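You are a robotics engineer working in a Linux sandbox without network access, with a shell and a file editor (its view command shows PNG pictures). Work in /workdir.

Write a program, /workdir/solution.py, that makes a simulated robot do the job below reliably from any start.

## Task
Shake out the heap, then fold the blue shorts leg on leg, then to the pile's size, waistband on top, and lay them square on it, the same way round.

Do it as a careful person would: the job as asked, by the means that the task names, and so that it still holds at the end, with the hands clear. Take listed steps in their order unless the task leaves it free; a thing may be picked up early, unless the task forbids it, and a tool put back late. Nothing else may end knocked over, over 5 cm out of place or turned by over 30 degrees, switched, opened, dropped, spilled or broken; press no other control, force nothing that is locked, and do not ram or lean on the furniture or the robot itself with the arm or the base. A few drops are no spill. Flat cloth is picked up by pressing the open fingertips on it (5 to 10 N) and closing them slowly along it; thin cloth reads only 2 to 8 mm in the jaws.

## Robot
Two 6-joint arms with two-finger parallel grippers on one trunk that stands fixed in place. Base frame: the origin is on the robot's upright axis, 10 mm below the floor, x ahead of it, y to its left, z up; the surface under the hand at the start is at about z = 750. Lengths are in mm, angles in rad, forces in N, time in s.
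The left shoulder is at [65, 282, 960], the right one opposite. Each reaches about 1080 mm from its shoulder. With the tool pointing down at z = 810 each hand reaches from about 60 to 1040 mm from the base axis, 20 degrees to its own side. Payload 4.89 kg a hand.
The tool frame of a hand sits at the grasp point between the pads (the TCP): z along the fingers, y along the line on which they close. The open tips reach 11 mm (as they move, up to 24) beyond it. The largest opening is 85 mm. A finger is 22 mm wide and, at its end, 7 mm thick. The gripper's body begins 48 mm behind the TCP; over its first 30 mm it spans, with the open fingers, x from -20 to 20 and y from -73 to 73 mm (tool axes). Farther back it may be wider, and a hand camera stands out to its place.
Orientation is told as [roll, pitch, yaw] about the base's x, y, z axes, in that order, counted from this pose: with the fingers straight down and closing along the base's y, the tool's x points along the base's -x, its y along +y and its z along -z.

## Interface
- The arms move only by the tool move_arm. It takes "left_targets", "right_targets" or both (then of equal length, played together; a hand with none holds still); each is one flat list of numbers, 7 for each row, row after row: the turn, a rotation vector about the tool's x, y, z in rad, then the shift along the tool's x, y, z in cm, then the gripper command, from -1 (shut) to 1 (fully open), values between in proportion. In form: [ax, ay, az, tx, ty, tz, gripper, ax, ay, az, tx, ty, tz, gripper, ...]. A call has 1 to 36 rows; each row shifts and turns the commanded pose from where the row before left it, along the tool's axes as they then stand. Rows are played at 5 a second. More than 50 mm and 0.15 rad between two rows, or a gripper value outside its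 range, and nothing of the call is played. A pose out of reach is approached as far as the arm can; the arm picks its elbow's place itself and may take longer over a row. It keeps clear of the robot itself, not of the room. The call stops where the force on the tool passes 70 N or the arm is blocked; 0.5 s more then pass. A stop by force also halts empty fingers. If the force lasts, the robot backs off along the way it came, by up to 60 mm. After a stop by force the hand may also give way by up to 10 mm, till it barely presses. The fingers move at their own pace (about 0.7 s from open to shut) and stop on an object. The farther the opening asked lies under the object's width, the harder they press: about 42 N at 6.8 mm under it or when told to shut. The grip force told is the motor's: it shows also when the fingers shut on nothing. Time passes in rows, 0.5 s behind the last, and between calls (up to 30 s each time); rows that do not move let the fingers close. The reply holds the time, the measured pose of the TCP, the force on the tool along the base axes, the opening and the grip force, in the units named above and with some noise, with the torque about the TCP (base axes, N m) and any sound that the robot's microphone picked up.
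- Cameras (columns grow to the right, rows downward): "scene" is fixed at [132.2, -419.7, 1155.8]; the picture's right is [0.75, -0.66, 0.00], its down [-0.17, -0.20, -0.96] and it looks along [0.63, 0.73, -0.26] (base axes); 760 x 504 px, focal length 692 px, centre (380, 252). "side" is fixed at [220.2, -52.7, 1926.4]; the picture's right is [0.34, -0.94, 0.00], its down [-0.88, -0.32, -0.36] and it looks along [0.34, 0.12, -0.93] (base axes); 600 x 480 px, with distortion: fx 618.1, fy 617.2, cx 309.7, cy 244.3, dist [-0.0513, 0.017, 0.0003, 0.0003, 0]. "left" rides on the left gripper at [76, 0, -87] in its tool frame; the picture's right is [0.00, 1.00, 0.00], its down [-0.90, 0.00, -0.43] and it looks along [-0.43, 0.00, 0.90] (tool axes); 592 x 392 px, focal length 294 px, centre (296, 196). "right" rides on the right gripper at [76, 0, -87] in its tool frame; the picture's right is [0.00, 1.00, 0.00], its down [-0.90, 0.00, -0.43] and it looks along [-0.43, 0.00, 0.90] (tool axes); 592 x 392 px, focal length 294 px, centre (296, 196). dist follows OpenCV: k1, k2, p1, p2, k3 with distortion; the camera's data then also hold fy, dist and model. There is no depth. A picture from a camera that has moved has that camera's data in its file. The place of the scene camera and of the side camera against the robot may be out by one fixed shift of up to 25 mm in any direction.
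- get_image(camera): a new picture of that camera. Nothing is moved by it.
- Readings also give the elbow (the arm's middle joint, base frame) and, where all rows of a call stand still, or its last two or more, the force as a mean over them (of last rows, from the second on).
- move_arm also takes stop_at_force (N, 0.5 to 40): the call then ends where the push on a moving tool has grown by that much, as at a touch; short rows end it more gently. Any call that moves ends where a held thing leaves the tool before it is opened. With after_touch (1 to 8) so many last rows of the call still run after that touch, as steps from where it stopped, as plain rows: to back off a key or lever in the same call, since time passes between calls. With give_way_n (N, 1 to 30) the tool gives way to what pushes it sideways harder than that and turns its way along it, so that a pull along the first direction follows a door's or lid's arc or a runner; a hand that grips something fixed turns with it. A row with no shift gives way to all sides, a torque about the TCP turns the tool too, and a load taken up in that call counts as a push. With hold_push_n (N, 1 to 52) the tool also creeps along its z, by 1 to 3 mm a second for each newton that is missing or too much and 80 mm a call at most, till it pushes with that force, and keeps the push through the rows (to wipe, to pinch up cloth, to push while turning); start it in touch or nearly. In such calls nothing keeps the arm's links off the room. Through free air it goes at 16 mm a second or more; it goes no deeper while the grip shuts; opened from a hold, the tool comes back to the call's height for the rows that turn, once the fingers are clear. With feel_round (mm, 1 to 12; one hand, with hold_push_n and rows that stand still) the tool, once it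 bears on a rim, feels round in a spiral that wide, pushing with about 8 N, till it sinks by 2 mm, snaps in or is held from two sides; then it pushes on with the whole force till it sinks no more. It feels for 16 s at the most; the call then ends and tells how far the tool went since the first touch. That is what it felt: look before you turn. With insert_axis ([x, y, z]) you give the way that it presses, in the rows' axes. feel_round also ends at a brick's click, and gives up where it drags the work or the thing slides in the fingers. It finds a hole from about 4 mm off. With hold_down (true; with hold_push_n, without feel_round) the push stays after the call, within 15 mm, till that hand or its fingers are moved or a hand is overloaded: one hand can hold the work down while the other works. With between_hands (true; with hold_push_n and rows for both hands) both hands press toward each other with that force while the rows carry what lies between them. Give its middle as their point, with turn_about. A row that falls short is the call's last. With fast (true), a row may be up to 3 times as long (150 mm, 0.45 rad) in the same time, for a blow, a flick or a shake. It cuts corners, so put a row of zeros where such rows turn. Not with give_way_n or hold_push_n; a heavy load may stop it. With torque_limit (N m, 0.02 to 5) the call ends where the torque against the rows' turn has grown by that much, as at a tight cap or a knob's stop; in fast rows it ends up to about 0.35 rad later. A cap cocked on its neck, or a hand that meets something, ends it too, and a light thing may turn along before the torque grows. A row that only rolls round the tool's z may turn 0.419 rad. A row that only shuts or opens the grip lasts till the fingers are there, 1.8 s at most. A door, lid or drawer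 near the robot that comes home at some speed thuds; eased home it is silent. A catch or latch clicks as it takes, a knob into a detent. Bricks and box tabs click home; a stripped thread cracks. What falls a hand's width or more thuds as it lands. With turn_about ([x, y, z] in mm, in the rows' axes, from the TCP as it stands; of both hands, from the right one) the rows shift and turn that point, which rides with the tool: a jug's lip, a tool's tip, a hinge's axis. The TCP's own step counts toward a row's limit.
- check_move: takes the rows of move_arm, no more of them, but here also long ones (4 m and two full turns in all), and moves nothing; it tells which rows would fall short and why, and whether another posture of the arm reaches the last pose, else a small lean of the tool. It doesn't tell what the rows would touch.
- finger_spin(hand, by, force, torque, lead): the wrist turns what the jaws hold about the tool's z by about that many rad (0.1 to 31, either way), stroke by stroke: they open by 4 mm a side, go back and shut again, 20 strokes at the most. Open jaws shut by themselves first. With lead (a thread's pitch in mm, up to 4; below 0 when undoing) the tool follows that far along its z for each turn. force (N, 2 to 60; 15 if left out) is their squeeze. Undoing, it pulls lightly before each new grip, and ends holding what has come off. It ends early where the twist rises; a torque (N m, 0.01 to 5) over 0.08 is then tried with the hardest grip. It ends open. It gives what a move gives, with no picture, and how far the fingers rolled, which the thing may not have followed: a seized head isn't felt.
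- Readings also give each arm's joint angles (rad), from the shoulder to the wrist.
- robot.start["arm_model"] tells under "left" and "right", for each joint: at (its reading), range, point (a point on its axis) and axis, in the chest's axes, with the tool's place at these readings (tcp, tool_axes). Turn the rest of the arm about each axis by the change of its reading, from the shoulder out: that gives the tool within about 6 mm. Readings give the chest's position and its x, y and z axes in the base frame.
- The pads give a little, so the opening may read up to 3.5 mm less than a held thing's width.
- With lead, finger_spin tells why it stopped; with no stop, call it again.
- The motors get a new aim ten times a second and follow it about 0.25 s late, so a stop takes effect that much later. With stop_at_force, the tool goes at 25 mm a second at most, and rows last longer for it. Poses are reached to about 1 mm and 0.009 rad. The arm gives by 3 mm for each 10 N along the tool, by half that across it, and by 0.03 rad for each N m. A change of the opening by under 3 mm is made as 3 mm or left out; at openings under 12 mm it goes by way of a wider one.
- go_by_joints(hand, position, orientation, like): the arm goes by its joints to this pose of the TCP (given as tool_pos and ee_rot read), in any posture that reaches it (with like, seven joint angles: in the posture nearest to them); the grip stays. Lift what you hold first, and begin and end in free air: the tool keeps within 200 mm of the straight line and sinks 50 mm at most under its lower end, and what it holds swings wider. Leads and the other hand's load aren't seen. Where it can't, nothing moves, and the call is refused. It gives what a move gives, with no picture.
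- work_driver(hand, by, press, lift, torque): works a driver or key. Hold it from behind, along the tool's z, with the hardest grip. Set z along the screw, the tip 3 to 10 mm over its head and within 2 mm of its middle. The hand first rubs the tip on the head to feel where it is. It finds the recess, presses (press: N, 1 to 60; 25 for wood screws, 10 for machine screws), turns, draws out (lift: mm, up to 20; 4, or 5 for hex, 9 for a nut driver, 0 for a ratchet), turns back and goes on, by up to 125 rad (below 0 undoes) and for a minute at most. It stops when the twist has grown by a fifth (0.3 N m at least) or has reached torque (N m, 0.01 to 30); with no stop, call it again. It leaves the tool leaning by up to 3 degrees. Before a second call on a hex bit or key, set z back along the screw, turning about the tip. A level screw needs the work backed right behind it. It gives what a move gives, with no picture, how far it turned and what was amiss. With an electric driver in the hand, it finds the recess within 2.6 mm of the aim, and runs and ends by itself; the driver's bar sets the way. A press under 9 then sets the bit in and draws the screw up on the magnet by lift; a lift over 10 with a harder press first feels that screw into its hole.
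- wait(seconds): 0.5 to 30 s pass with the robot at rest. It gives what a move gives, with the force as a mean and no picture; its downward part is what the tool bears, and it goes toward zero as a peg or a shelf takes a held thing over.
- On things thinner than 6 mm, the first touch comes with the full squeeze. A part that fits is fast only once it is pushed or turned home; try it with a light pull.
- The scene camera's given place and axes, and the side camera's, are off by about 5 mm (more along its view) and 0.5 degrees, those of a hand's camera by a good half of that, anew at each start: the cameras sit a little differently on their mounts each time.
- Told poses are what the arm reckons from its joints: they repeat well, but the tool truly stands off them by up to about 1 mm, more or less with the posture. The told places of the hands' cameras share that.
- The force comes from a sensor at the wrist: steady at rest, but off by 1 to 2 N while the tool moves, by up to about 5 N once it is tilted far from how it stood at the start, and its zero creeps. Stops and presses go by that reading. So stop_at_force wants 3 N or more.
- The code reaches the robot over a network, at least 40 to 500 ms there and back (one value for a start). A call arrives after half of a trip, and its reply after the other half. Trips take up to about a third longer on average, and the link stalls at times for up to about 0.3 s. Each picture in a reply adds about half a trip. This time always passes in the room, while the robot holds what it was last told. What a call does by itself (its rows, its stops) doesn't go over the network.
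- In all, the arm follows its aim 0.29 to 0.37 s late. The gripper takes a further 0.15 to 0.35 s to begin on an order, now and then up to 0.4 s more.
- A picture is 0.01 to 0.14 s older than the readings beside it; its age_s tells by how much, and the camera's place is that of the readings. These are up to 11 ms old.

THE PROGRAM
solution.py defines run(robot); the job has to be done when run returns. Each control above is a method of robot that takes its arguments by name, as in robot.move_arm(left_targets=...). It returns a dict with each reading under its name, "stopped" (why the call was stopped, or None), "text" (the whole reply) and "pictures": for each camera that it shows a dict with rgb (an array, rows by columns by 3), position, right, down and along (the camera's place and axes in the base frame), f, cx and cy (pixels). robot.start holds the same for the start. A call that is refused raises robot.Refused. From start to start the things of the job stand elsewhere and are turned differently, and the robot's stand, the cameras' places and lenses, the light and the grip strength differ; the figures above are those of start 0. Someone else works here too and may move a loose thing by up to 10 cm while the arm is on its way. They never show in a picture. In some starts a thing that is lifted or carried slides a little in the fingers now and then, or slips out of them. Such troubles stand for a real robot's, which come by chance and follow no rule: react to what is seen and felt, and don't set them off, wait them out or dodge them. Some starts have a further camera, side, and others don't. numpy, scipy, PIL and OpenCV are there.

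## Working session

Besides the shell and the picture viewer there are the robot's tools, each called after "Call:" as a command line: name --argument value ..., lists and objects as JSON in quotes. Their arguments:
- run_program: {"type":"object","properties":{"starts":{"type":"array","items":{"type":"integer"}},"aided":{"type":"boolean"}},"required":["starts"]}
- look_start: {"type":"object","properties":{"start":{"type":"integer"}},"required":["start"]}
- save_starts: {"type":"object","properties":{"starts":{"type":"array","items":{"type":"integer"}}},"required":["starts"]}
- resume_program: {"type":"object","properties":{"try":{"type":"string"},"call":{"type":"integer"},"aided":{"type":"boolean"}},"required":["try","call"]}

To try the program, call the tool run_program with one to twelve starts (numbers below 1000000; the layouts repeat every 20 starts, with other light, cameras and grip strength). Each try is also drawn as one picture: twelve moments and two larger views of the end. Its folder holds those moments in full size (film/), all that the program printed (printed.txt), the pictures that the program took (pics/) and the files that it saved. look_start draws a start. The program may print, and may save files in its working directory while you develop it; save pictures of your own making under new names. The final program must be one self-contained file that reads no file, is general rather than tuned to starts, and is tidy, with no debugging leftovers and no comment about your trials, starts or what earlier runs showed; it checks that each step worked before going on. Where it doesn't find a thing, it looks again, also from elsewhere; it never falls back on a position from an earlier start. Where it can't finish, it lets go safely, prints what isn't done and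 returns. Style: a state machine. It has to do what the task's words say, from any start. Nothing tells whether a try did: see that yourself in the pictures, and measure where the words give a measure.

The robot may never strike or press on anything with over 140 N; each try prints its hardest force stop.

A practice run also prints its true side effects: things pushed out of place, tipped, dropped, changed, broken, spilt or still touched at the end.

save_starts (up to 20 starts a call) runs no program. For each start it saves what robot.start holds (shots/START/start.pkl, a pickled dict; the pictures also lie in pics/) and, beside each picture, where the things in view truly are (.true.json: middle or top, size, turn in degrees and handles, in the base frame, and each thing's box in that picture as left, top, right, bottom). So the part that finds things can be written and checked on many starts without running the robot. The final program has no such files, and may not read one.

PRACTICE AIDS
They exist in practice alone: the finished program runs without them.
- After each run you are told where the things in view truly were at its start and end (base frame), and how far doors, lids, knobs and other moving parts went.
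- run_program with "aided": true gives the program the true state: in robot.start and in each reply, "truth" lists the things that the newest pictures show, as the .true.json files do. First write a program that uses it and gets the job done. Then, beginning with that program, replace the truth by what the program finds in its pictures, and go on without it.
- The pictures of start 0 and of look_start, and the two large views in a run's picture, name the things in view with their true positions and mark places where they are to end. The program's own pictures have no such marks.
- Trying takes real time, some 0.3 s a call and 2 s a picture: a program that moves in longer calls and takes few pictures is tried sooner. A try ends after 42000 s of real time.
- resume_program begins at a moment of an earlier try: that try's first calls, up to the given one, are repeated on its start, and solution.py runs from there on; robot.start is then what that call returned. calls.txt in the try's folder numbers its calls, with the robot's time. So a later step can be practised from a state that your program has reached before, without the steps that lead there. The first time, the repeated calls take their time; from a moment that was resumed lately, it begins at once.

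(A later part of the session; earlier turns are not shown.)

```bash
cd /workdir; ls; ls dev dev/p; wc -l dev/p/*.py dev/hook.py; cat dev/mk.sh; cat dev/p/10_head.py dev/p/20_room.py
```

```text
dev
pics
runs
shots
solution.py
start0
v
dev:
base0.py
brief.py
e1.py
e2.py
e3.py
e4.py
e5.py
fake.py
grips.py
halves.py
hook.py
kin_test.py
lib.py
looks.py
mk.sh
mont.py
p
packs.py
room0.py
room1.py
rooms.pkl
rooms.py
t1.py
t10.py
t11.py
t2.py
t3.py
t4.py
t5.py
t6.py
t7.py
t8.py
t9.py
tint.py
vis.py
zoom.py

dev/p:
10_head.py
20_room.py
30_arms.py
40_see.py
45_shape.py
50_hands.py
60_job.py
70_run.py
   53 dev/p/10_head.py
  146 dev/p/20_room.py
  111 dev/p/30_arms.py
  140 dev/p/40_see.py
  112 dev/p/45_shape.py
  169 dev/p/50_hands.py
  296 dev/p/60_job.py
    2 dev/p/70_run.py
   52 dev/hook.py
 1081 total
cd /workdir; cat dev/p/*.py dev/hook.py $(for e in "$@"; do echo dev/$e.py; done) > solution.py
"""Shake out a heap of blue shorts, fold them like the pile and lay them on it.

Lengths are in mm, angles in rad, forces in N.  Places are in the robot's base
frame, except (u, v): the depth from the table's front edge and the distance
from its left end.  A hand's pose is [x, y, z, yaw, side lean, forward lean], where
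(x, y, z) is the point at which the fingertips meet.
"""
import enum
import itertools

import cv2
import numpy as np
from scipy import ndimage, optimize
from scipy.spatial.transform import Rotation

HANDS = ("left", "right")
SIDE = {"left": 1.0, "right": -1.0}
OTHER = {"left": "right", "right": "left"}
UP = np.array([0.0, 0.0, 1.0])


class Trouble(Exception):
    """A step did not go as it should."""


def unit(v):
    return v / np.maximum(np.linalg.norm(v, axis=-1, keepdims=True), 1e-9)


def heading(angle):
    return np.array([np.cos(angle), np.sin(angle)])


def bearing(v):
    return np.arctan2(v[..., 1], v[..., 0])


def left_of(v):
    return np.stack([-v[..., 1], v[..., 0]], -1)


def turned(v, angle):
    return np.cos(angle) * v + np.sin(angle) * left_of(v)


def wrap(angle):
    return (angle + np.pi) % (2 * np.pi) - np.pi


def distance(a, b):
    return np.linalg.norm(np.asarray(a)[..., :2] - np.asarray(b)[..., :2], axis=-1)


# ------------------------------------------------------------ room and arms

class Room:
    """The alcove, placed by the table's front left corner, turn and height."""

    DEPTH = 800
    # Fixed furniture as (lowest, highest) corners in (u, v, height over the table).
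    SHELF = ((440, -500, 580), (1500, 2000, 2000))
    LETTER_BOXES = ((-110, 1155, 190), (475, 2000, 2000))

    def __init__(self, corner, yaw, z):
        self.corner, self.yaw, self.z = np.asarray(corner, float), yaw, z
        self.axes = np.array([heading(yaw), -left_of(heading(yaw))])

    def uv(self, xy):
        return (np.asarray(xy)[..., :2] - self.corner) @ self.axes.T

    def xy(self, u, v):
        return self.corner + np.stack([u, v], -1) @ self.axes

    def clearance(self, points):
        """How far points are from the walls, the shelf and the letter boxes."""
        p = np.concatenate([self.uv(points), points[..., 2:] - self.z], -1)
        gaps = [p[..., 1], self.DEPTH - p[..., 0]]
        for low, high in (self.SHELF, self.LETTER_BOXES):
            out = np.maximum(low - p, p - high)
            gaps.append(np.linalg.norm(np.maximum(out, 0), axis=-1) + np.minimum(out.max(-1), 0))
        return np.min(gaps, 0)


TOOL_DOWN = np.diag([-1.0, 1.0, -1.0])
TIP = 24.0
# Balls round the hand as (x, y, z, radius) in the tool's frame.
HAND_BALLS = np.array([
    [0, 0, -255, 45], [0, 0, -205, 42], [0, 0, -160, 42], [0, 0, -115, 42], [76, 0, -92, 27],
    [-45, 0, -100, 24], [0, 36, -60, 30], [0, -36, -60, 30], [0, 20, -8, 24], [0, -20, -8, 24]], float)
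# Balls along the upper arm, elbow, forearm and the two first wrist links: how many, how big.
LINK_BALLS = ((6, 56), (2, 60), (7, 44), (3, 44), (2, 44))
RADII = np.concatenate([np.full(n, r) for n, r in LINK_BALLS] + [HAND_BALLS[:, 3]])
UPPER_ARM, FOREARM, WRIST_OFFSET, WRIST_LINK, HAND_LENGTH = 425.0, 392.0, 134.0, 100.0, 242.0


def tool_axes(poses):
    """The tool's axes, as columns, at any array of poses."""
    flat = poses.reshape(-1, 6)
    lean = Rotation.from_rotvec(np.c_[flat[:, 4:], np.zeros(len(flat))])
    turn = Rotation.from_rotvec(flat[:, 3:4] * UP)
    return ((turn * lean).as_matrix() @ TOOL_DOWN).reshape(poses.shape[:-1] + (3, 3))


def grasp_point(poses):
    return poses[..., :3] - TIP * tool_axes(poses)[..., 2]


def arm_base(hand):
    return np.array([60.0, 420.0 * SIDE[hand], 960.0])


def arm_shape(hand, poses):
    """The centres of the arm's balls, elbow up, and how far the poses overtax its joints."""
    axes, base = tool_axes(poses), arm_base(hand)
    along = axes[..., 2]
    wrist3 = poses[..., :3] - (HAND_LENGTH + TIP) * along
    radius = distance(wrist3, base)
    swing = bearing(wrist3 - base) + SIDE[hand] * np.arcsin(WRIST_OFFSET / np.maximum(radius, 140))
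    out = np.stack([np.cos(swing), np.sin(swing), 0 * swing], -1)
    inward = SIDE[hand] * np.cross(out, UP)
    wrist2 = wrist3 - WRIST_LINK * SIDE[hand] * unit(np.cross(inward, along))
    wrist1 = wrist2 - WRIST_OFFSET * inward
    ahead, above = ((wrist1 - base) * out).sum(-1), wrist1[..., 2] - base[2]
    span = np.hypot(ahead, above)
    bend = (UPPER_ARM ** 2 + span ** 2 - FOREARM ** 2) / (2 * UPPER_ARM * span)
    rise = (np.arctan2(above, ahead) + np.arccos(np.clip(bend, -1, 1)))[..., None]
    elbow = base + UPPER_ARM * (np.cos(rise) * out + np.sin(rise) * UP)
    chain = [base + 138 * inward, elbow + 142 * inward, elbow + 12 * inward,
             wrist1 - 10 * inward, wrist2, wrist3]
    balls = [a + (b - a) * i / n
             for a, b, (n, _) in zip(chain, chain[1:], LINK_BALLS) for i in range(n)]
    in_hand = poses[..., None, :3] + (HAND_BALLS[:, :3] - TIP * UP) @ np.swapaxes(axes, -1, -2)
    strain = np.stack([span - 780, 185 - span, 225 - radius,
                       300 * (np.abs((inward * along).sum(-1)) - 0.85),
                       150 * (np.abs(poses[..., 3] - swing) - 2.7)], -1)
    return np.concatenate([np.stack(balls, -2), in_hand], -2), strain


def ball_gaps(a, b, radii_a, radii_b):
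    square = (a * a).sum(-1)[..., None] + (b * b).sum(-1)[..., None, :] - 2 * a @ np.swapaxes(b, -1, -2)
    return (np.sqrt(np.maximum(square, 0)) - radii_b).min(-1) - radii_a


def crowding(room, poses):
    """By how much pairs of poses (..., 2, 6) cut into each safety margin."""
    balls, parts = [], []
    for i, hand in enumerate(HANDS):
        own, strain = arm_shape(hand, poses[..., i, :])
        balls.append(own)
        parts += [strain, 28 + RADII - room.clearance(own),
                  room.z + 45 + RADII[:-4] - own[..., :-4, 2],
                  30 - ball_gaps(own[..., -7:, :], own[..., :13, :], RADII[-7:], RADII[:13])]
    parts.append(36 - ball_gaps(*balls, RADII, RADII))
    return np.maximum(np.concatenate(parts, -1), 0)


TOLERATED = 13
PER_UNIT = np.array([1, 1, 1, 200, 200, 200.0])
MAX_BEND = np.array([400, 400, 400, 1.0, 1.35, 1.35])


def ease(room, poses, free):
    """Bend a path (rows, 2, 6) in its free entries till the arms have room.

    Returns the path and the deepest cut into a margin that is left.
    """
    free = np.broadcast_to(free, poses.shape)
    worst = crowding(room, poses).max()
    if worst < 2 or not free.any():
        return poses, worst
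    entries = np.argwhere(free.any(0))
    nudges = np.zeros((len(entries) + 1, 1, 2, 6))
    nudges[np.arange(len(entries)) + 1, 0, entries[:, 0], entries[:, 1]] = 0.05

    def bend_of(x):
        bend = np.zeros(poses.shape)
        bend[free] = x
        return bend

    def cost(x):
        bend = bend_of(x)
        cuts = (crowding(room, poses + (bend + nudges) / PER_UNIT) ** 2).sum(-1)
        steps = np.diff(bend, axis=0)
        slope = 0.01 * bend
        slope[1:] += 0.3 * steps
        slope[:-1] -= 0.3 * steps
        slope[:, entries[:, 0], entries[:, 1]] += (cuts[1:] - cuts[0]).T / 0.05
        return cuts[0].sum() + 0.005 * (bend ** 2).sum() + 0.15 * (steps ** 2).sum(), slope[free]

    high = np.broadcast_to(MAX_BEND * PER_UNIT, poses.shape)
    low = -high
    low[..., 2] = np.minimum(room.z + 130 - poses[..., 2], 0)
    found = optimize.minimize(cost, np.zeros(free.sum()), jac=True, method="L-BFGS-B",
                              bounds=np.c_[low[free], high[free]],
                              options={"maxiter": 40, "ftol": 1e-3})
    poses = poses + bend_of(found.x) / PER_UNIT
    return poses, crowding(room, poses).max()
```

```bash
cd /workdir; cat dev/p/30_arms.py dev/p/40_see.py
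```

```text
OPEN = 85.0
LEANS = np.array([0, 0, 0, 0, 1, 1], bool)


def tip_rise(opening):
    """How far the fingertips draw back as they open."""
    return 13.0 * (opening / OPEN) ** 2.3


def glide(keys, step, turn=0.12, ramp=2):
    """Rows through key poses, gathering speed over the first rows and easing out at the end."""
    keys = np.asarray(keys, float)
    change = np.diff(keys, axis=0)
    rows = np.maximum(np.linalg.norm(change[..., :3], axis=-1) / step,
                      np.linalg.norm(change[..., 3:], axis=-1) / turn).max(-1)
    at = np.r_[0, np.cumsum(rows + 1e-6)]
    pace = np.minimum(np.arange(1, at[-1] + ramp + 1) / ramp, 1)
    pace = np.r_[pace[:np.searchsorted(np.cumsum(pace), at[-1] - 0.5) + 1], 0.5]
    wanted = np.cumsum(pace) * at[-1] / pace.sum()
    columns = [np.interp(wanted, at, c) for c in keys.reshape(len(keys), -1).T]
    return np.array(columns).T.reshape(-1, 2, 6)


class Arms:
    """Moves both arms along absolute paths and keeps their latest readings."""

    def __init__(self, robot):
        self.robot, self.reading, self.room = robot, robot.start, None
        self.pose = np.array([self.measured(hand) for hand in HANDS])
        self.grip = np.array([0.0 if self.reading[hand + "_finger_force"] > 5
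                              else min(self.opening(i), OPEN) for i, hand in enumerate(HANDS)])

    def measured(self, hand):
        place = np.array(self.reading[hand + "_tool_pos"], float)
        turn = Rotation.from_euler("xyz", self.reading[hand + "_ee_rot"])
        swing = -SIDE[hand] * self.reading[hand + "_joint angles"][0]
        yaw = swing + wrap(2 * np.arctan2(*turn.as_quat()[2:]) - swing)
        return np.r_[place - TIP * turn.apply(UP), yaw, (Rotation.from_rotvec(-yaw * UP) * turn).as_rotvec()[:2]]

    def opening(self, i):
        return self.reading[HANDS[i] + "_opening"]

    @property
    def shut(self):
        """The hands that were told to hold on."""
        return [i for i in (0, 1) if self.grip[i] == 0]

    def force(self, i):
        return np.array(self.reading[HANDS[i] + "_contact_force"], float)

    def play(self, path, grips=None, hands=None, **options):
        """Run rows of poses and openings; returns why the robot stopped, if it did."""
        grips = np.broadcast_to(self.grip if grips is None else grips, (len(path), 2))
        if hands is None:
            hands = [i for i in (0, 1) if np.abs(path[:, i] - self.pose[i]).max() > 1e-3
                     or np.abs(grips[:, i] - self.grip[i]).max() > 0.5] or [0, 1]
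        for first in range(0, len(path), 36):
            poses = np.concatenate([self.pose[None], path[first:first + 36]])
            openings, targets = grips[first:first + 36], {}
            for i in hands:
                turns = Rotation.from_matrix(tool_axes(poses[:, i]))
                back = turns[:-1].inv()
                rows = np.c_[(back * turns[1:]).as_rotvec(),
                             back.apply(np.diff(grasp_point(poses[:, i]), axis=0)) / 10,
                             2 * openings[:, i] / OPEN - 1]
                targets[HANDS[i] + "_targets"] = rows.ravel().tolist()
                if (np.linalg.norm(rows[:, :6].reshape(-1, 2, 3), axis=-1) > (0.148, 4.95)).any():
                    options["fast"] = True
            self.reading = self.robot.move_arm(**targets, **options)
            stopped = self.reading["stopped"]
            self.pose, self.grip = poses[-1].copy(), openings[-1].astype(float)
            for i in hands:
                there = self.measured(HANDS[i])
                off = np.abs((there - self.pose[i]) * PER_UNIT).max()
                if stopped or "hold_push_n" in options or off > 3 + np.linalg.norm(self.force(i)):
                    self.pose[i] = there - np.r_[0.25 * self.force(i), 0, 0, 0]
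            if stopped:
                return stopped
        return None

    def route(self, goal):
        """A path of the empty hands to a pair of poses, bent round what is in the way."""
        best = None
        for lift in ((0, 0), (0, 150), (150, 0)):
            middle = (self.pose + goal) / 2
            middle[:, 2] += np.where(self.grip > 0, lift, 0)
            path = np.concatenate([self.pose[None], glide([self.pose, middle, goal], 65, 0.2)])
            free = np.ones(path.shape, bool)
            free[:, self.shut] = LEANS
            free[[0, -1]] = False
            path, _ = ease(self.room, path, free)
            path = glide(path, 75, 0.24)
            worst = crowding(self.room, glide(path, 25, 0.08)).max()
            if best is None or worst < best[1]:
                best = path, worst
            if worst < TOLERATED:
                break
        return best

    def travel(self, goal, grips=None):
        path, worst = self.route(goal)
        if worst > TOLERATED + 8:
            raise Trouble("there is no clear way for the arms")
        stopped = self.play(path, grips)
        if stopped:
            raise Trouble(stopped)

    def still(self, rows):
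        return np.repeat(self.pose[None], rows, 0)


# ------------------------------------------------------------------- seeing

CELL = 2.0
GRID_ORIGIN = np.array([140.0, -760.0])
GRID = GRID_ORIGIN + CELL * np.stack(np.mgrid[:480, :750], -1)
# What the open fingers hide from the hand's own camera: boxes in the tool's frame.
FINGER_BOXES = (((-16, 16), (37, 62), (-35, 15)), ((-22, 24), (28, 80), (-75, -26)),
                ((-22, 24), (0, 30), (-75, -50)))


def cell_of(xy):
    return np.clip((np.asarray(xy)[..., :2] - GRID_ORIGIN) / CELL, 0, np.array(GRID.shape[:2]) - 1)


def sample(field, xy):
    """The values of a map of the table at any places."""
    return ndimage.map_coordinates(np.asarray(field, np.float32),
                                   np.moveaxis(cell_of(xy), -1, 0), order=1)


def disc(radius):
    size = 2 * int(round(radius / CELL)) + 1
    return cv2.getStructuringElement(cv2.MORPH_ELLIPSE, (size, size))


def morph(mask, operation, radius):
    return cv2.morphologyEx(mask.astype(np.uint8), operation, disc(radius)) > 0


def largest(mask):
    labels, count = ndimage.label(mask)
    return labels == 1 + np.argmax(np.bincount(labels.ravel())[1:]) if count else mask


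def signed_distance(mask):
    """How far each cell lies outside a region; negative inside."""
    inside, outside = (cv2.distanceTransform(m.astype(np.uint8), cv2.DIST_L2, 0) for m in (mask, ~mask))
    return CELL * np.where(mask, 0.5 - inside, outside - 0.5)


def outline(mask):
    """A region's border as places CELL apart, anticlockwise."""
    contours, _ = cv2.findContours(mask.astype(np.uint8), cv2.RETR_EXTERNAL, cv2.CHAIN_APPROX_NONE)
    ring = GRID_ORIGIN + CELL * max(contours, key=len)[:, 0, ::-1]
    ring = ndimage.gaussian_filter1d(ring, 1.0, axis=0, mode="wrap")
    if cv2.contourArea(ring.astype(np.float32), True) < 0:
        ring = ring[::-1]
    return along_line(np.r_[ring, ring[:1]], CELL)


def along_line(points, spacing):
    at = np.r_[0, np.cumsum(distance(points[1:], points[:-1]))]
    return np.stack([np.interp(np.arange(0, at[-1], spacing), at, c) for c in points.T], -1)


class View:
    """A picture of a hand's camera, with the parts that the robot hides."""

    def __init__(self, picture, hand, poses):
        self.origin = np.array(picture["position"], float)
        self.axes = np.array([picture[k] for k in ("right", "down", "along")], float)
        self.f, self.centre = picture["f"], np.array([picture["cx"], picture["cy"]]) - 0.5
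        self.rgb = np.asarray(picture["rgb"], np.float32)
        self.clear = np.ones(self.rgb.shape[:2], np.uint8)
        i = HANDS.index(hand)
        for box, side in itertools.product(FINGER_BOXES, (1, -1)):
            corners = np.array(list(itertools.product(*box))) * (1, side, 1)
            pixels = self.project(grasp_point(poses[i]) + corners @ tool_axes(poses[i]).T)
            cv2.fillConvexPoly(self.clear, cv2.convexHull(pixels.astype(np.int32)), 0)
        for ball, radius in zip(arm_shape(OTHER[hand], poses[1 - i])[0], RADII):
            offset = ball - self.origin
            depth, away = offset @ self.axes[2], np.linalg.norm(offset)
            if depth > 0.45 * away:
                cv2.circle(self.clear, self.project(ball).astype(int).tolist(),
                           int(self.f * (radius + 15) * away / depth ** 2), 0, -1)

    def project(self, points):
        local = (points - self.origin) @ self.axes.T
        return self.centre + self.f * local[..., :2] / np.maximum(local[..., 2:], 1.0)

    def plan(self, z, image=None):
        """The picture, or another of its size, laid on the level z of the table's map."""
        pixels = self.project(np.dstack([GRID, np.full(GRID.shape[:2], z)])).astype(np.float32)
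        return cv2.remap(self.rgb if image is None else image.astype(np.float32),
                         np.clip(pixels, -9, 9999), None, cv2.INTER_LINEAR)

    def shows(self, z):
        return self.plan(z, self.clear) > 0.99

    def tint(self, blur=0.7):
        """Log ratios red over green and green over blue."""
        return -np.diff(np.log(cv2.GaussianBlur(self.rgb, (0, 0), blur) + 4), axis=-1)

    def blue(self):
        """Where the picture shows the blue cloth, judged against its own bluest parts."""
        blueness = -self.tint().sum(-1)
        seen = blueness[self.clear > 0]
        cloth = np.median(seen[seen > np.percentile(seen, 99.5) - 0.22])
        return blueness > (cloth - 0.24 if cloth > 0.25 else 0.4)


def find_room(views, z):
    """Place the alcove by the front edge and the left end of the wooden top."""
    slopes, count = 0, 0
    for view in views:
        warmth = view.plan(z, view.rgb[..., 0] - view.rgb[..., 2])
        shown = morph(view.shows(z), cv2.MORPH_ERODE, 8)
        slopes = slopes + shown * np.array([ndimage.gaussian_filter(warmth, 2, order=order)
                                            for order in ((1, 0), (0, 1))])
        count = count + shown
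    rise, fall = np.clip(slopes / np.maximum(count, 1) * [[[1]], [[-1]]], 0, 4)
    fronts, ends = np.arange(160, 400, 2.0), np.arange(420, 735, 2.0)
    best = None
    for yaw in np.arange(-0.3, 0.3, 0.004):
        ahead, left = heading(yaw), left_of(heading(yaw))
        front = sample(rise, fronts[:, None, None] * ahead + np.arange(-400, 450, 15)[:, None] * left)
        end = sample(fall, ends[:, None, None] * left + np.arange(290, 1000, 12)[:, None] * ahead)
        front, end = front.mean(1), end.mean(1)
        if best is None or front.max() + end.max() > best[0] + best[1]:
            best = front.max(), end.max(), fronts[front.argmax()] * ahead + ends[end.argmax()] * left, yaw
    if min(best[:2]) < 0.8:
        raise Trouble("the table's edges are not to be seen")
    return Room(best[2], best[3], z)


def cloth_region(views, z):
    """Where every view that shows a place shows blue cloth there."""
    shown = np.array([view.shows(z) for view in views])
    blue = np.array([view.plan(z, view.blue()) > 0.5 for view in views])
    region = (blue | ~shown).all(0) & shown.any(0)
    return largest(morph(morph(region, cv2.MORPH_CLOSE, 2), cv2.MORPH_OPEN, 4))


def bends(ring, arm=45):
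    """For each point of an outline, its inner angle and the direction outward."""
    k = int(arm / CELL)
    before, after = unit(np.roll(ring, k, 0) - ring), unit(np.roll(ring, -k, 0) - ring)
    return (bearing(before) - bearing(after)) % (2 * np.pi), left_of(unit(before - after))
```

```bash
cd /workdir; cat dev/p/45_shape.py dev/p/50_hands.py
```

```text
# ------------------------------------------------------- the shorts' pattern

# Half of the flat shorts as (down from the waist, out from the middle).
HALF = np.array([[0, 0], [0, 185], [45, 190], [115, 223], [165, 245], [215, 258], [315, 277],
                 [468, 301], [465, 47], [305, 18], [282, 0]], float)
WHOLE = np.r_[HALF, HALF[-2:0:-1] * (1, -1)]
WAIST, LENGTH, HEM = HALF[1, 1], *HALF.max(0)
# A folded pair seen from above: the waist lies on the legs, which show at one side.
PACKET = np.array([[0, 0], [0, 188], [40, 192], [72, 210], [72, 288], [86, 308], [180, 295],
                   [240, 283], [267, 268], [267, 0]], float)


class Frame:
    """Where a pattern lies: its origin, and the direction from the hems to the waist."""

    def __init__(self, x, y, angle):
        self.origin, self.angle = np.array([x, y]), angle
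        self.up = heading(angle)
        self.right = -left_of(self.up)

    def at(self, points):
        return self.origin + np.asarray(points) @ [-self.up, self.right]

    def own(self, xy):
        return (xy - self.origin) @ np.transpose([-self.up, self.right])


def filled(polygon):
    mask = np.zeros(GRID.shape[:2], np.uint8)
    return cv2.fillPoly(mask, [np.round(cell_of(polygon))[:, ::-1].astype(np.int32)], 1) > 0


def fit_pattern(pattern, region, angles):
    """Lay a pattern on a region: its frame and the share of its border that agrees."""
    border = along_line(np.r_[pattern, pattern[:1]], 10)
    gap = signed_distance(region)
    middle = Frame(*GRID[240, 375], 0)
    centre = middle.own(GRID[filled(middle.at(pattern))].mean(0))
    best = None
    for angle in angles:
        x = np.r_[GRID[region].mean(0) - Frame(0, 0, angle).at(centre), angle]
        for slack in (25, 6):
            found = optimize.least_squares(lambda p: sample(gap, Frame(*p).at(border)), x, loss="cauchy",
                                           f_scale=slack, x_scale=(1, 1, 0.004), max_nfev=25,
                                           jac=lambda p: np.transpose([
                                               (sample(gap, Frame(*p + step).at(border))
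                                                - sample(gap, Frame(*p - step).at(border))) / (2 * step.sum())
                                               for step in np.diag([2, 2, 0.008])]))
            x = found.x
        share = np.mean(np.exp(-(found.fun / 15) ** 2))
        if best is None or share > best[1]:
            best = Frame(*x), share
    return best


def find_waistband(ring, region):
    """The left and right end of a straight edge with the seat of the shorts behind it, or None."""
    angle, _ = bends(ring, 35)
    corners = np.flatnonzero((angle == ndimage.minimum_filter1d(angle, 25, mode="wrap")) & (angle < 2.65))
    seat = np.stack(np.mgrid[30:190:10, -140:141:10], -1)
    best = None, np.inf
    for i, j in itertools.permutations(corners, 2):
        right, left = ring[i], ring[j]
        length = distance(left, right)
        if not 2 * WAIST - 85 < length < 2 * WAIST + 25:
            continue
        frame = Frame(*(left + right) / 2, bearing(right - left) + np.pi / 2)
        bow = np.abs(frame.own(np.roll(ring, -i, 0)[:(j - i) % len(ring)])[:, 0]).max()
        crotch = 30 + np.argmin(sample(region, frame.at(np.c_[30:500, np.zeros(470)])))
        if bow < 32 and sample(region, frame.at(seat)).mean() > 0.96 and 200 < crotch < 400:
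            best = min(best, ((left, right), angle[i] + angle[j] - length / 100), key=lambda pair: pair[1])
    return best[0]


def dark_packets(brightness, shown):
    """For each quarter of a turn, where a dark PACKET fits the edges in a map best."""
    slopes = [(np.clip(ndimage.gaussian_filter(brightness, 1.5, order=order), -0.12, 0.12)
               * morph(shown, cv2.MORPH_ERODE, 8))[::2, ::2] for order in ((1, 0), (0, 1))]
    cells, patch = GRID[::2, ::2].reshape(-1, 2), np.s_[:281:2, :281:2]
    middle, found = GRID[patch].mean((0, 1)), []
    for angle in np.linspace(-0.25 * np.pi, 1.75 * np.pi, 96, endpoint=False):
        corner = -Frame(0, 0, angle).at(PACKET.max(0) / 2)
        shape = filled(Frame(*middle + corner, angle).at(PACKET))[patch].astype(np.float32)
        score = sum(cv2.filter2D(slope, -1, -ndimage.gaussian_filter(shape, 1.2, order=order))
                    for slope, order in zip(slopes, ((1, 0), (0, 1))))
        score *= cv2.filter2D(shown[::2, ::2].astype(np.float32), -1, shape) ** 2
        found.append((score.max(), *cells[score.argmax()] + corner, angle))
    return [Frame(*max(found[k:k + 24])[1:]) for k in range(0, 96, 24)]


def find_pile(view, room, z):
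    """The frame of the pile's top garment, whose surface is at the level z."""
    brightness = np.log(view.plan(z)[..., 0] + 4)
    colour = np.dstack([brightness / 0.2, view.plan(z, view.tint()) / 0.065])
    u, v = np.moveaxis(room.uv(GRID), -1, 0)
    shown = view.shows(z) & (u > -5) & (u < room.DEPTH) & (v > 30)
    shown &= ~morph(view.plan(z, view.blue()) > 0.5, cv2.MORPH_DILATE, 8)
    best = None, 0.7
    for frame in dark_packets(brightness, shown):
        rough = filled(frame.at(PACKET))
        core = (morph(rough, cv2.MORPH_ERODE, 16) & shown).astype(np.float32)
        own = (cv2.GaussianBlur(colour * core[..., None], (0, 0), 12)
               / (cv2.GaussianBlur(core, (0, 0), 12)[..., None] + 1e-6))
        alike = (np.abs(colour - own).max(-1) < 1) & morph(rough, cv2.MORPH_DILATE, 30) & shown
        region = largest(morph(morph(alike, cv2.MORPH_OPEN, 4) | (core > 0), cv2.MORPH_CLOSE, 8))
        if region.any():
            best = max(best, fit_pattern(PACKET, region, [frame.angle]), key=lambda fit: fit[1])
    if best[0] is None:
        raise Trouble("the pile is not to be seen")
    return best


# ----------------------------------------------------------- handling cloth

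LOOKOUT = np.array([[420, 170, 1355, 0, 0, 0.05], [420, -170, 1355, 0, 0, 0.05]], float)
PARKED = np.array([[330, 260, 1180, 0, 0, 0], [330, -280, 1180, 0, 0, 0]], float)
PRESS = 8.0


def waypoint(xy, height, across, lean=(0, 0)):
    """A place and height over the table, the line the jaws close on, and whither the wrist leans."""
    return np.r_[xy[:2], height, bearing(across), lean]


def by_any_hands(*tracks):
    return [dict(zip(hands, tracks)) for hands in itertools.permutations((0, 1), len(tracks))]


class Handler(Arms):
    """Looks at the table, and pinches, carries, strokes and lets go of cloth."""

    def views(self, hands=HANDS):
        poses = np.array([self.measured(hand) for hand in HANDS])
        return [View(self.robot.get_image(camera=hand)["pictures"][hand], hand, poses) for hand in hands]

    def look(self, poses=LOOKOUT):
        """Take the empty hands to these poses and look with their cameras."""
        empty = self.grip > 0
        goal = ease(self.room, np.where(empty[:, None], poses, self.pose)[None], empty[:, None])[0][0]
        if np.abs((goal - self.pose) * PER_UNIT).max() > 5 or self.grip[empty].min() < OPEN - 2:
            self.travel(goal, OPEN * empty)
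        return self.views([hand for hand, free in zip(HANDS, empty) if free])

    def touch(self, i, xy, above):
        """The height of what lies at a place, felt from so far above the table."""
        goal = self.pose.copy()
        goal[i] = [*xy, self.room.z + above, 0, 0, 0]
        self.travel(goal, (OPEN, OPEN))
        low = goal.copy()
        low[i, 2] -= above + 45
        if not self.play(glide([goal, low], 4), stop_at_force=4):
            raise Trouble("nothing was felt under the hand")
        self.play(self.still(2), hands=[i])
        z = self.measured(HANDS[i])[2] + tip_rise(OPEN)
        self.play(glide([self.pose, goal], 40))
        return z

    def where(self, i):
        """A hand's present pose as a waypoint."""
        return waypoint(self.pose[i], self.pose[i, 2] - self.room.z, left_of(heading(self.pose[i, 3])))

    def plan(self, ways):
        """Choose among ways, each a track of waypoints by hand that begins on the cloth.

        Returns the hands and the key poses of the way that is easiest for the arms.
        """
        best = None
        for way in ways:
            hands = list(way)
            for flips in itertools.product(*[(0,) if i in self.shut else (0, np.pi) for i in hands]):
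                keys = np.tile(PARKED, (len(way[hands[0]]), 1, 1))
                free = np.ones(keys.shape, bool)
                for i, flip in zip(hands, flips):
                    keys[:, i] = self.poses_along(i, np.array(way[i]), flip)
                    free[:, i], free[0, i, 4] = LEANS, i in self.shut
                keys[0, self.shut] = self.pose[self.shut]
                twist = np.ptp(keys[:, :, 3], axis=0).max()
                eased, worst = ease(self.room, keys, free)
                bend = np.abs(eased - keys)[:, hands, 4:]
                effort = (worst / 10 + bend[0].max() + bend.max() + 0.2 * twist
                          + 0.05 * (keys[[0, -1], :, 3] ** 2).sum())
                if worst < TOLERATED and bend[0].max() < 0.8 and (best is None or effort < best[0]):
                    best = effort, hands, eased
        if best is None:
            raise Trouble("the arms have no room for the move")
        return best[1:]

    def poses_along(self, i, track, flip):
        yaw = np.unwrap(track[:, 3]) - np.pi / 2 + flip
        own, wanted = ((yaw[0], self.pose[i, 3]) if i in self.shut
                       else (yaw.mean(), bearing(track[:, :3] - arm_base(HANDS[i])).mean()))
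        yaw += wanted + wrap(own - wanted) - own
        lean = [left_of(turned(way, -angle)) for angle, way in zip(yaw, track[:, 4:])]
        return np.c_[track[:, :2], track[:, 2] + self.room.z, yaw, lean]

    def set_down(self, hands, stance, width, hover=90):
        """Bring the fingertips, opened so wide, down on the places of a stance."""
        low = stance.copy()
        low[hands, :3] += tip_rise(width) * tool_axes(stance[hands])[..., 2]
        low[hands, 2] += 11 * np.abs(np.sin(stance[hands, 5]))
        high, free, grips = low.copy(), np.ones((2, 6), bool), self.grip.copy()
        high[hands, 2] += hover
        free[hands + self.shut], grips[hands] = LEANS, width
        self.travel(ease(self.room, high[None], free)[0][0], grips)
        goal = self.pose.copy()
        goal[hands] = low[hands]
        near = goal + (self.pose - goal) * 20 / hover
        self.play(np.r_[glide([self.pose, near], 45), glide([near, goal], 20)], hands=hands)

    def pinch(self, hands, stance, width, hover=90, press=PRESS):
        """Press the fingertips on the cloth and close them along it."""
        self.set_down(hands, stance, width, hover)
        shares = np.array([1, 1, 0.75, 0.5, 0.25, 0])
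        grips = np.tile(self.grip, (len(shares), 1))
        grips[:, hands] *= shares[:, None]
        self.play(self.still(len(shares)), grips, hands, hold_push_n=press)
        self.check_hold("the pinch caught no cloth")

    def holding(self):
        return [i for i in self.shut if self.opening(i) > 0.8]

    def check_hold(self, fault="the cloth slipped out of the fingers"):
        if self.holding() != self.shut:
            raise Trouble(fault)

    def move(self, hands, keys, step=48, turn=0.14, ramp=2, **options):
        """Take hands through key poses; they lean, and an idle arm gives way, as needed."""
        path = np.concatenate([self.pose[None], glide([self.pose, *keys], step, turn, ramp)])
        free = np.ones(path.shape, bool)
        free[:, hands + self.shut] = LEANS
        free[0] = False
        path, worst = ease(self.room, path, free)
        if worst > max(TOLERATED + 8, crowding(self.room, self.pose).max() + 2):
            raise Trouble("the arms have no room to go on")
        return self.play(path[1:], **options)

    def carry(self, keys, *pace, **options):
        stopped = self.move([], keys, *pace, **options)
        self.check_hold()
        if stopped and "stop_at_force" not in options:
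            raise Trouble(stopped)

    def shake(self, stroke=80, times=2):
        drop = np.zeros((2, 6))
        drop[self.shut, 2] = -stroke
        self.play(self.pose + np.array([1, 1, 0, 0] * times)[:, None, None] * drop, fast=True)
        self.check_hold()

    def stretch(self, most):
        """Part the hands till the cloth between them is taut; returns their span."""
        goal, span = self.pose.copy(), distance(*self.pose)
        goal[:, :2] += (goal - goal[::-1])[:, :2] * max(most / span - 1, 0) / 2
        self.carry([goal], 8, stop_at_force=3.5)
        return distance(*self.pose)

    def let_go(self, hands, width=40.0, away=(0.0, 0.0), rise=90):
        """Open the jaws, draw them off the cloth by a level step, and rise."""
        grips, off = self.grip.copy(), self.pose.copy()
        grips[hands] = width
        self.play(self.still(1), grips)
        off[hands, :2] += away
        clear = off.copy()
        clear[hands, 2] += rise
        self.move(hands, [off, clear], 30)

    def slide(self, lines, height=6, press=3, width=40):
        """Rest the fingertips of one hand on the start of each line and move them along it."""
        ways = [{i: [waypoint(p, height, left_of(ahead)) for p in line] for (i, line), ahead in zip(way.items(), aheads)}
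                for way in by_any_hands(*lines)
                for aheads in itertools.product(*[(line[0] - arm_base(HANDS[i])[:2], *self.room.axes)
                                                  for i, line in way.items()])]
        hands, keys = self.plan(ways)
        self.set_down(hands, keys[0], width)
        path = self.still(len(keys))
        path[:, hands] += (keys - keys[0])[:, hands]
        self.play(np.r_[self.still(2), glide(path, 15)], hands=hands, hold_push_n=press)
        clear = self.pose.copy()
        clear[hands, 2] += 70
        self.move(hands, [clear])
```

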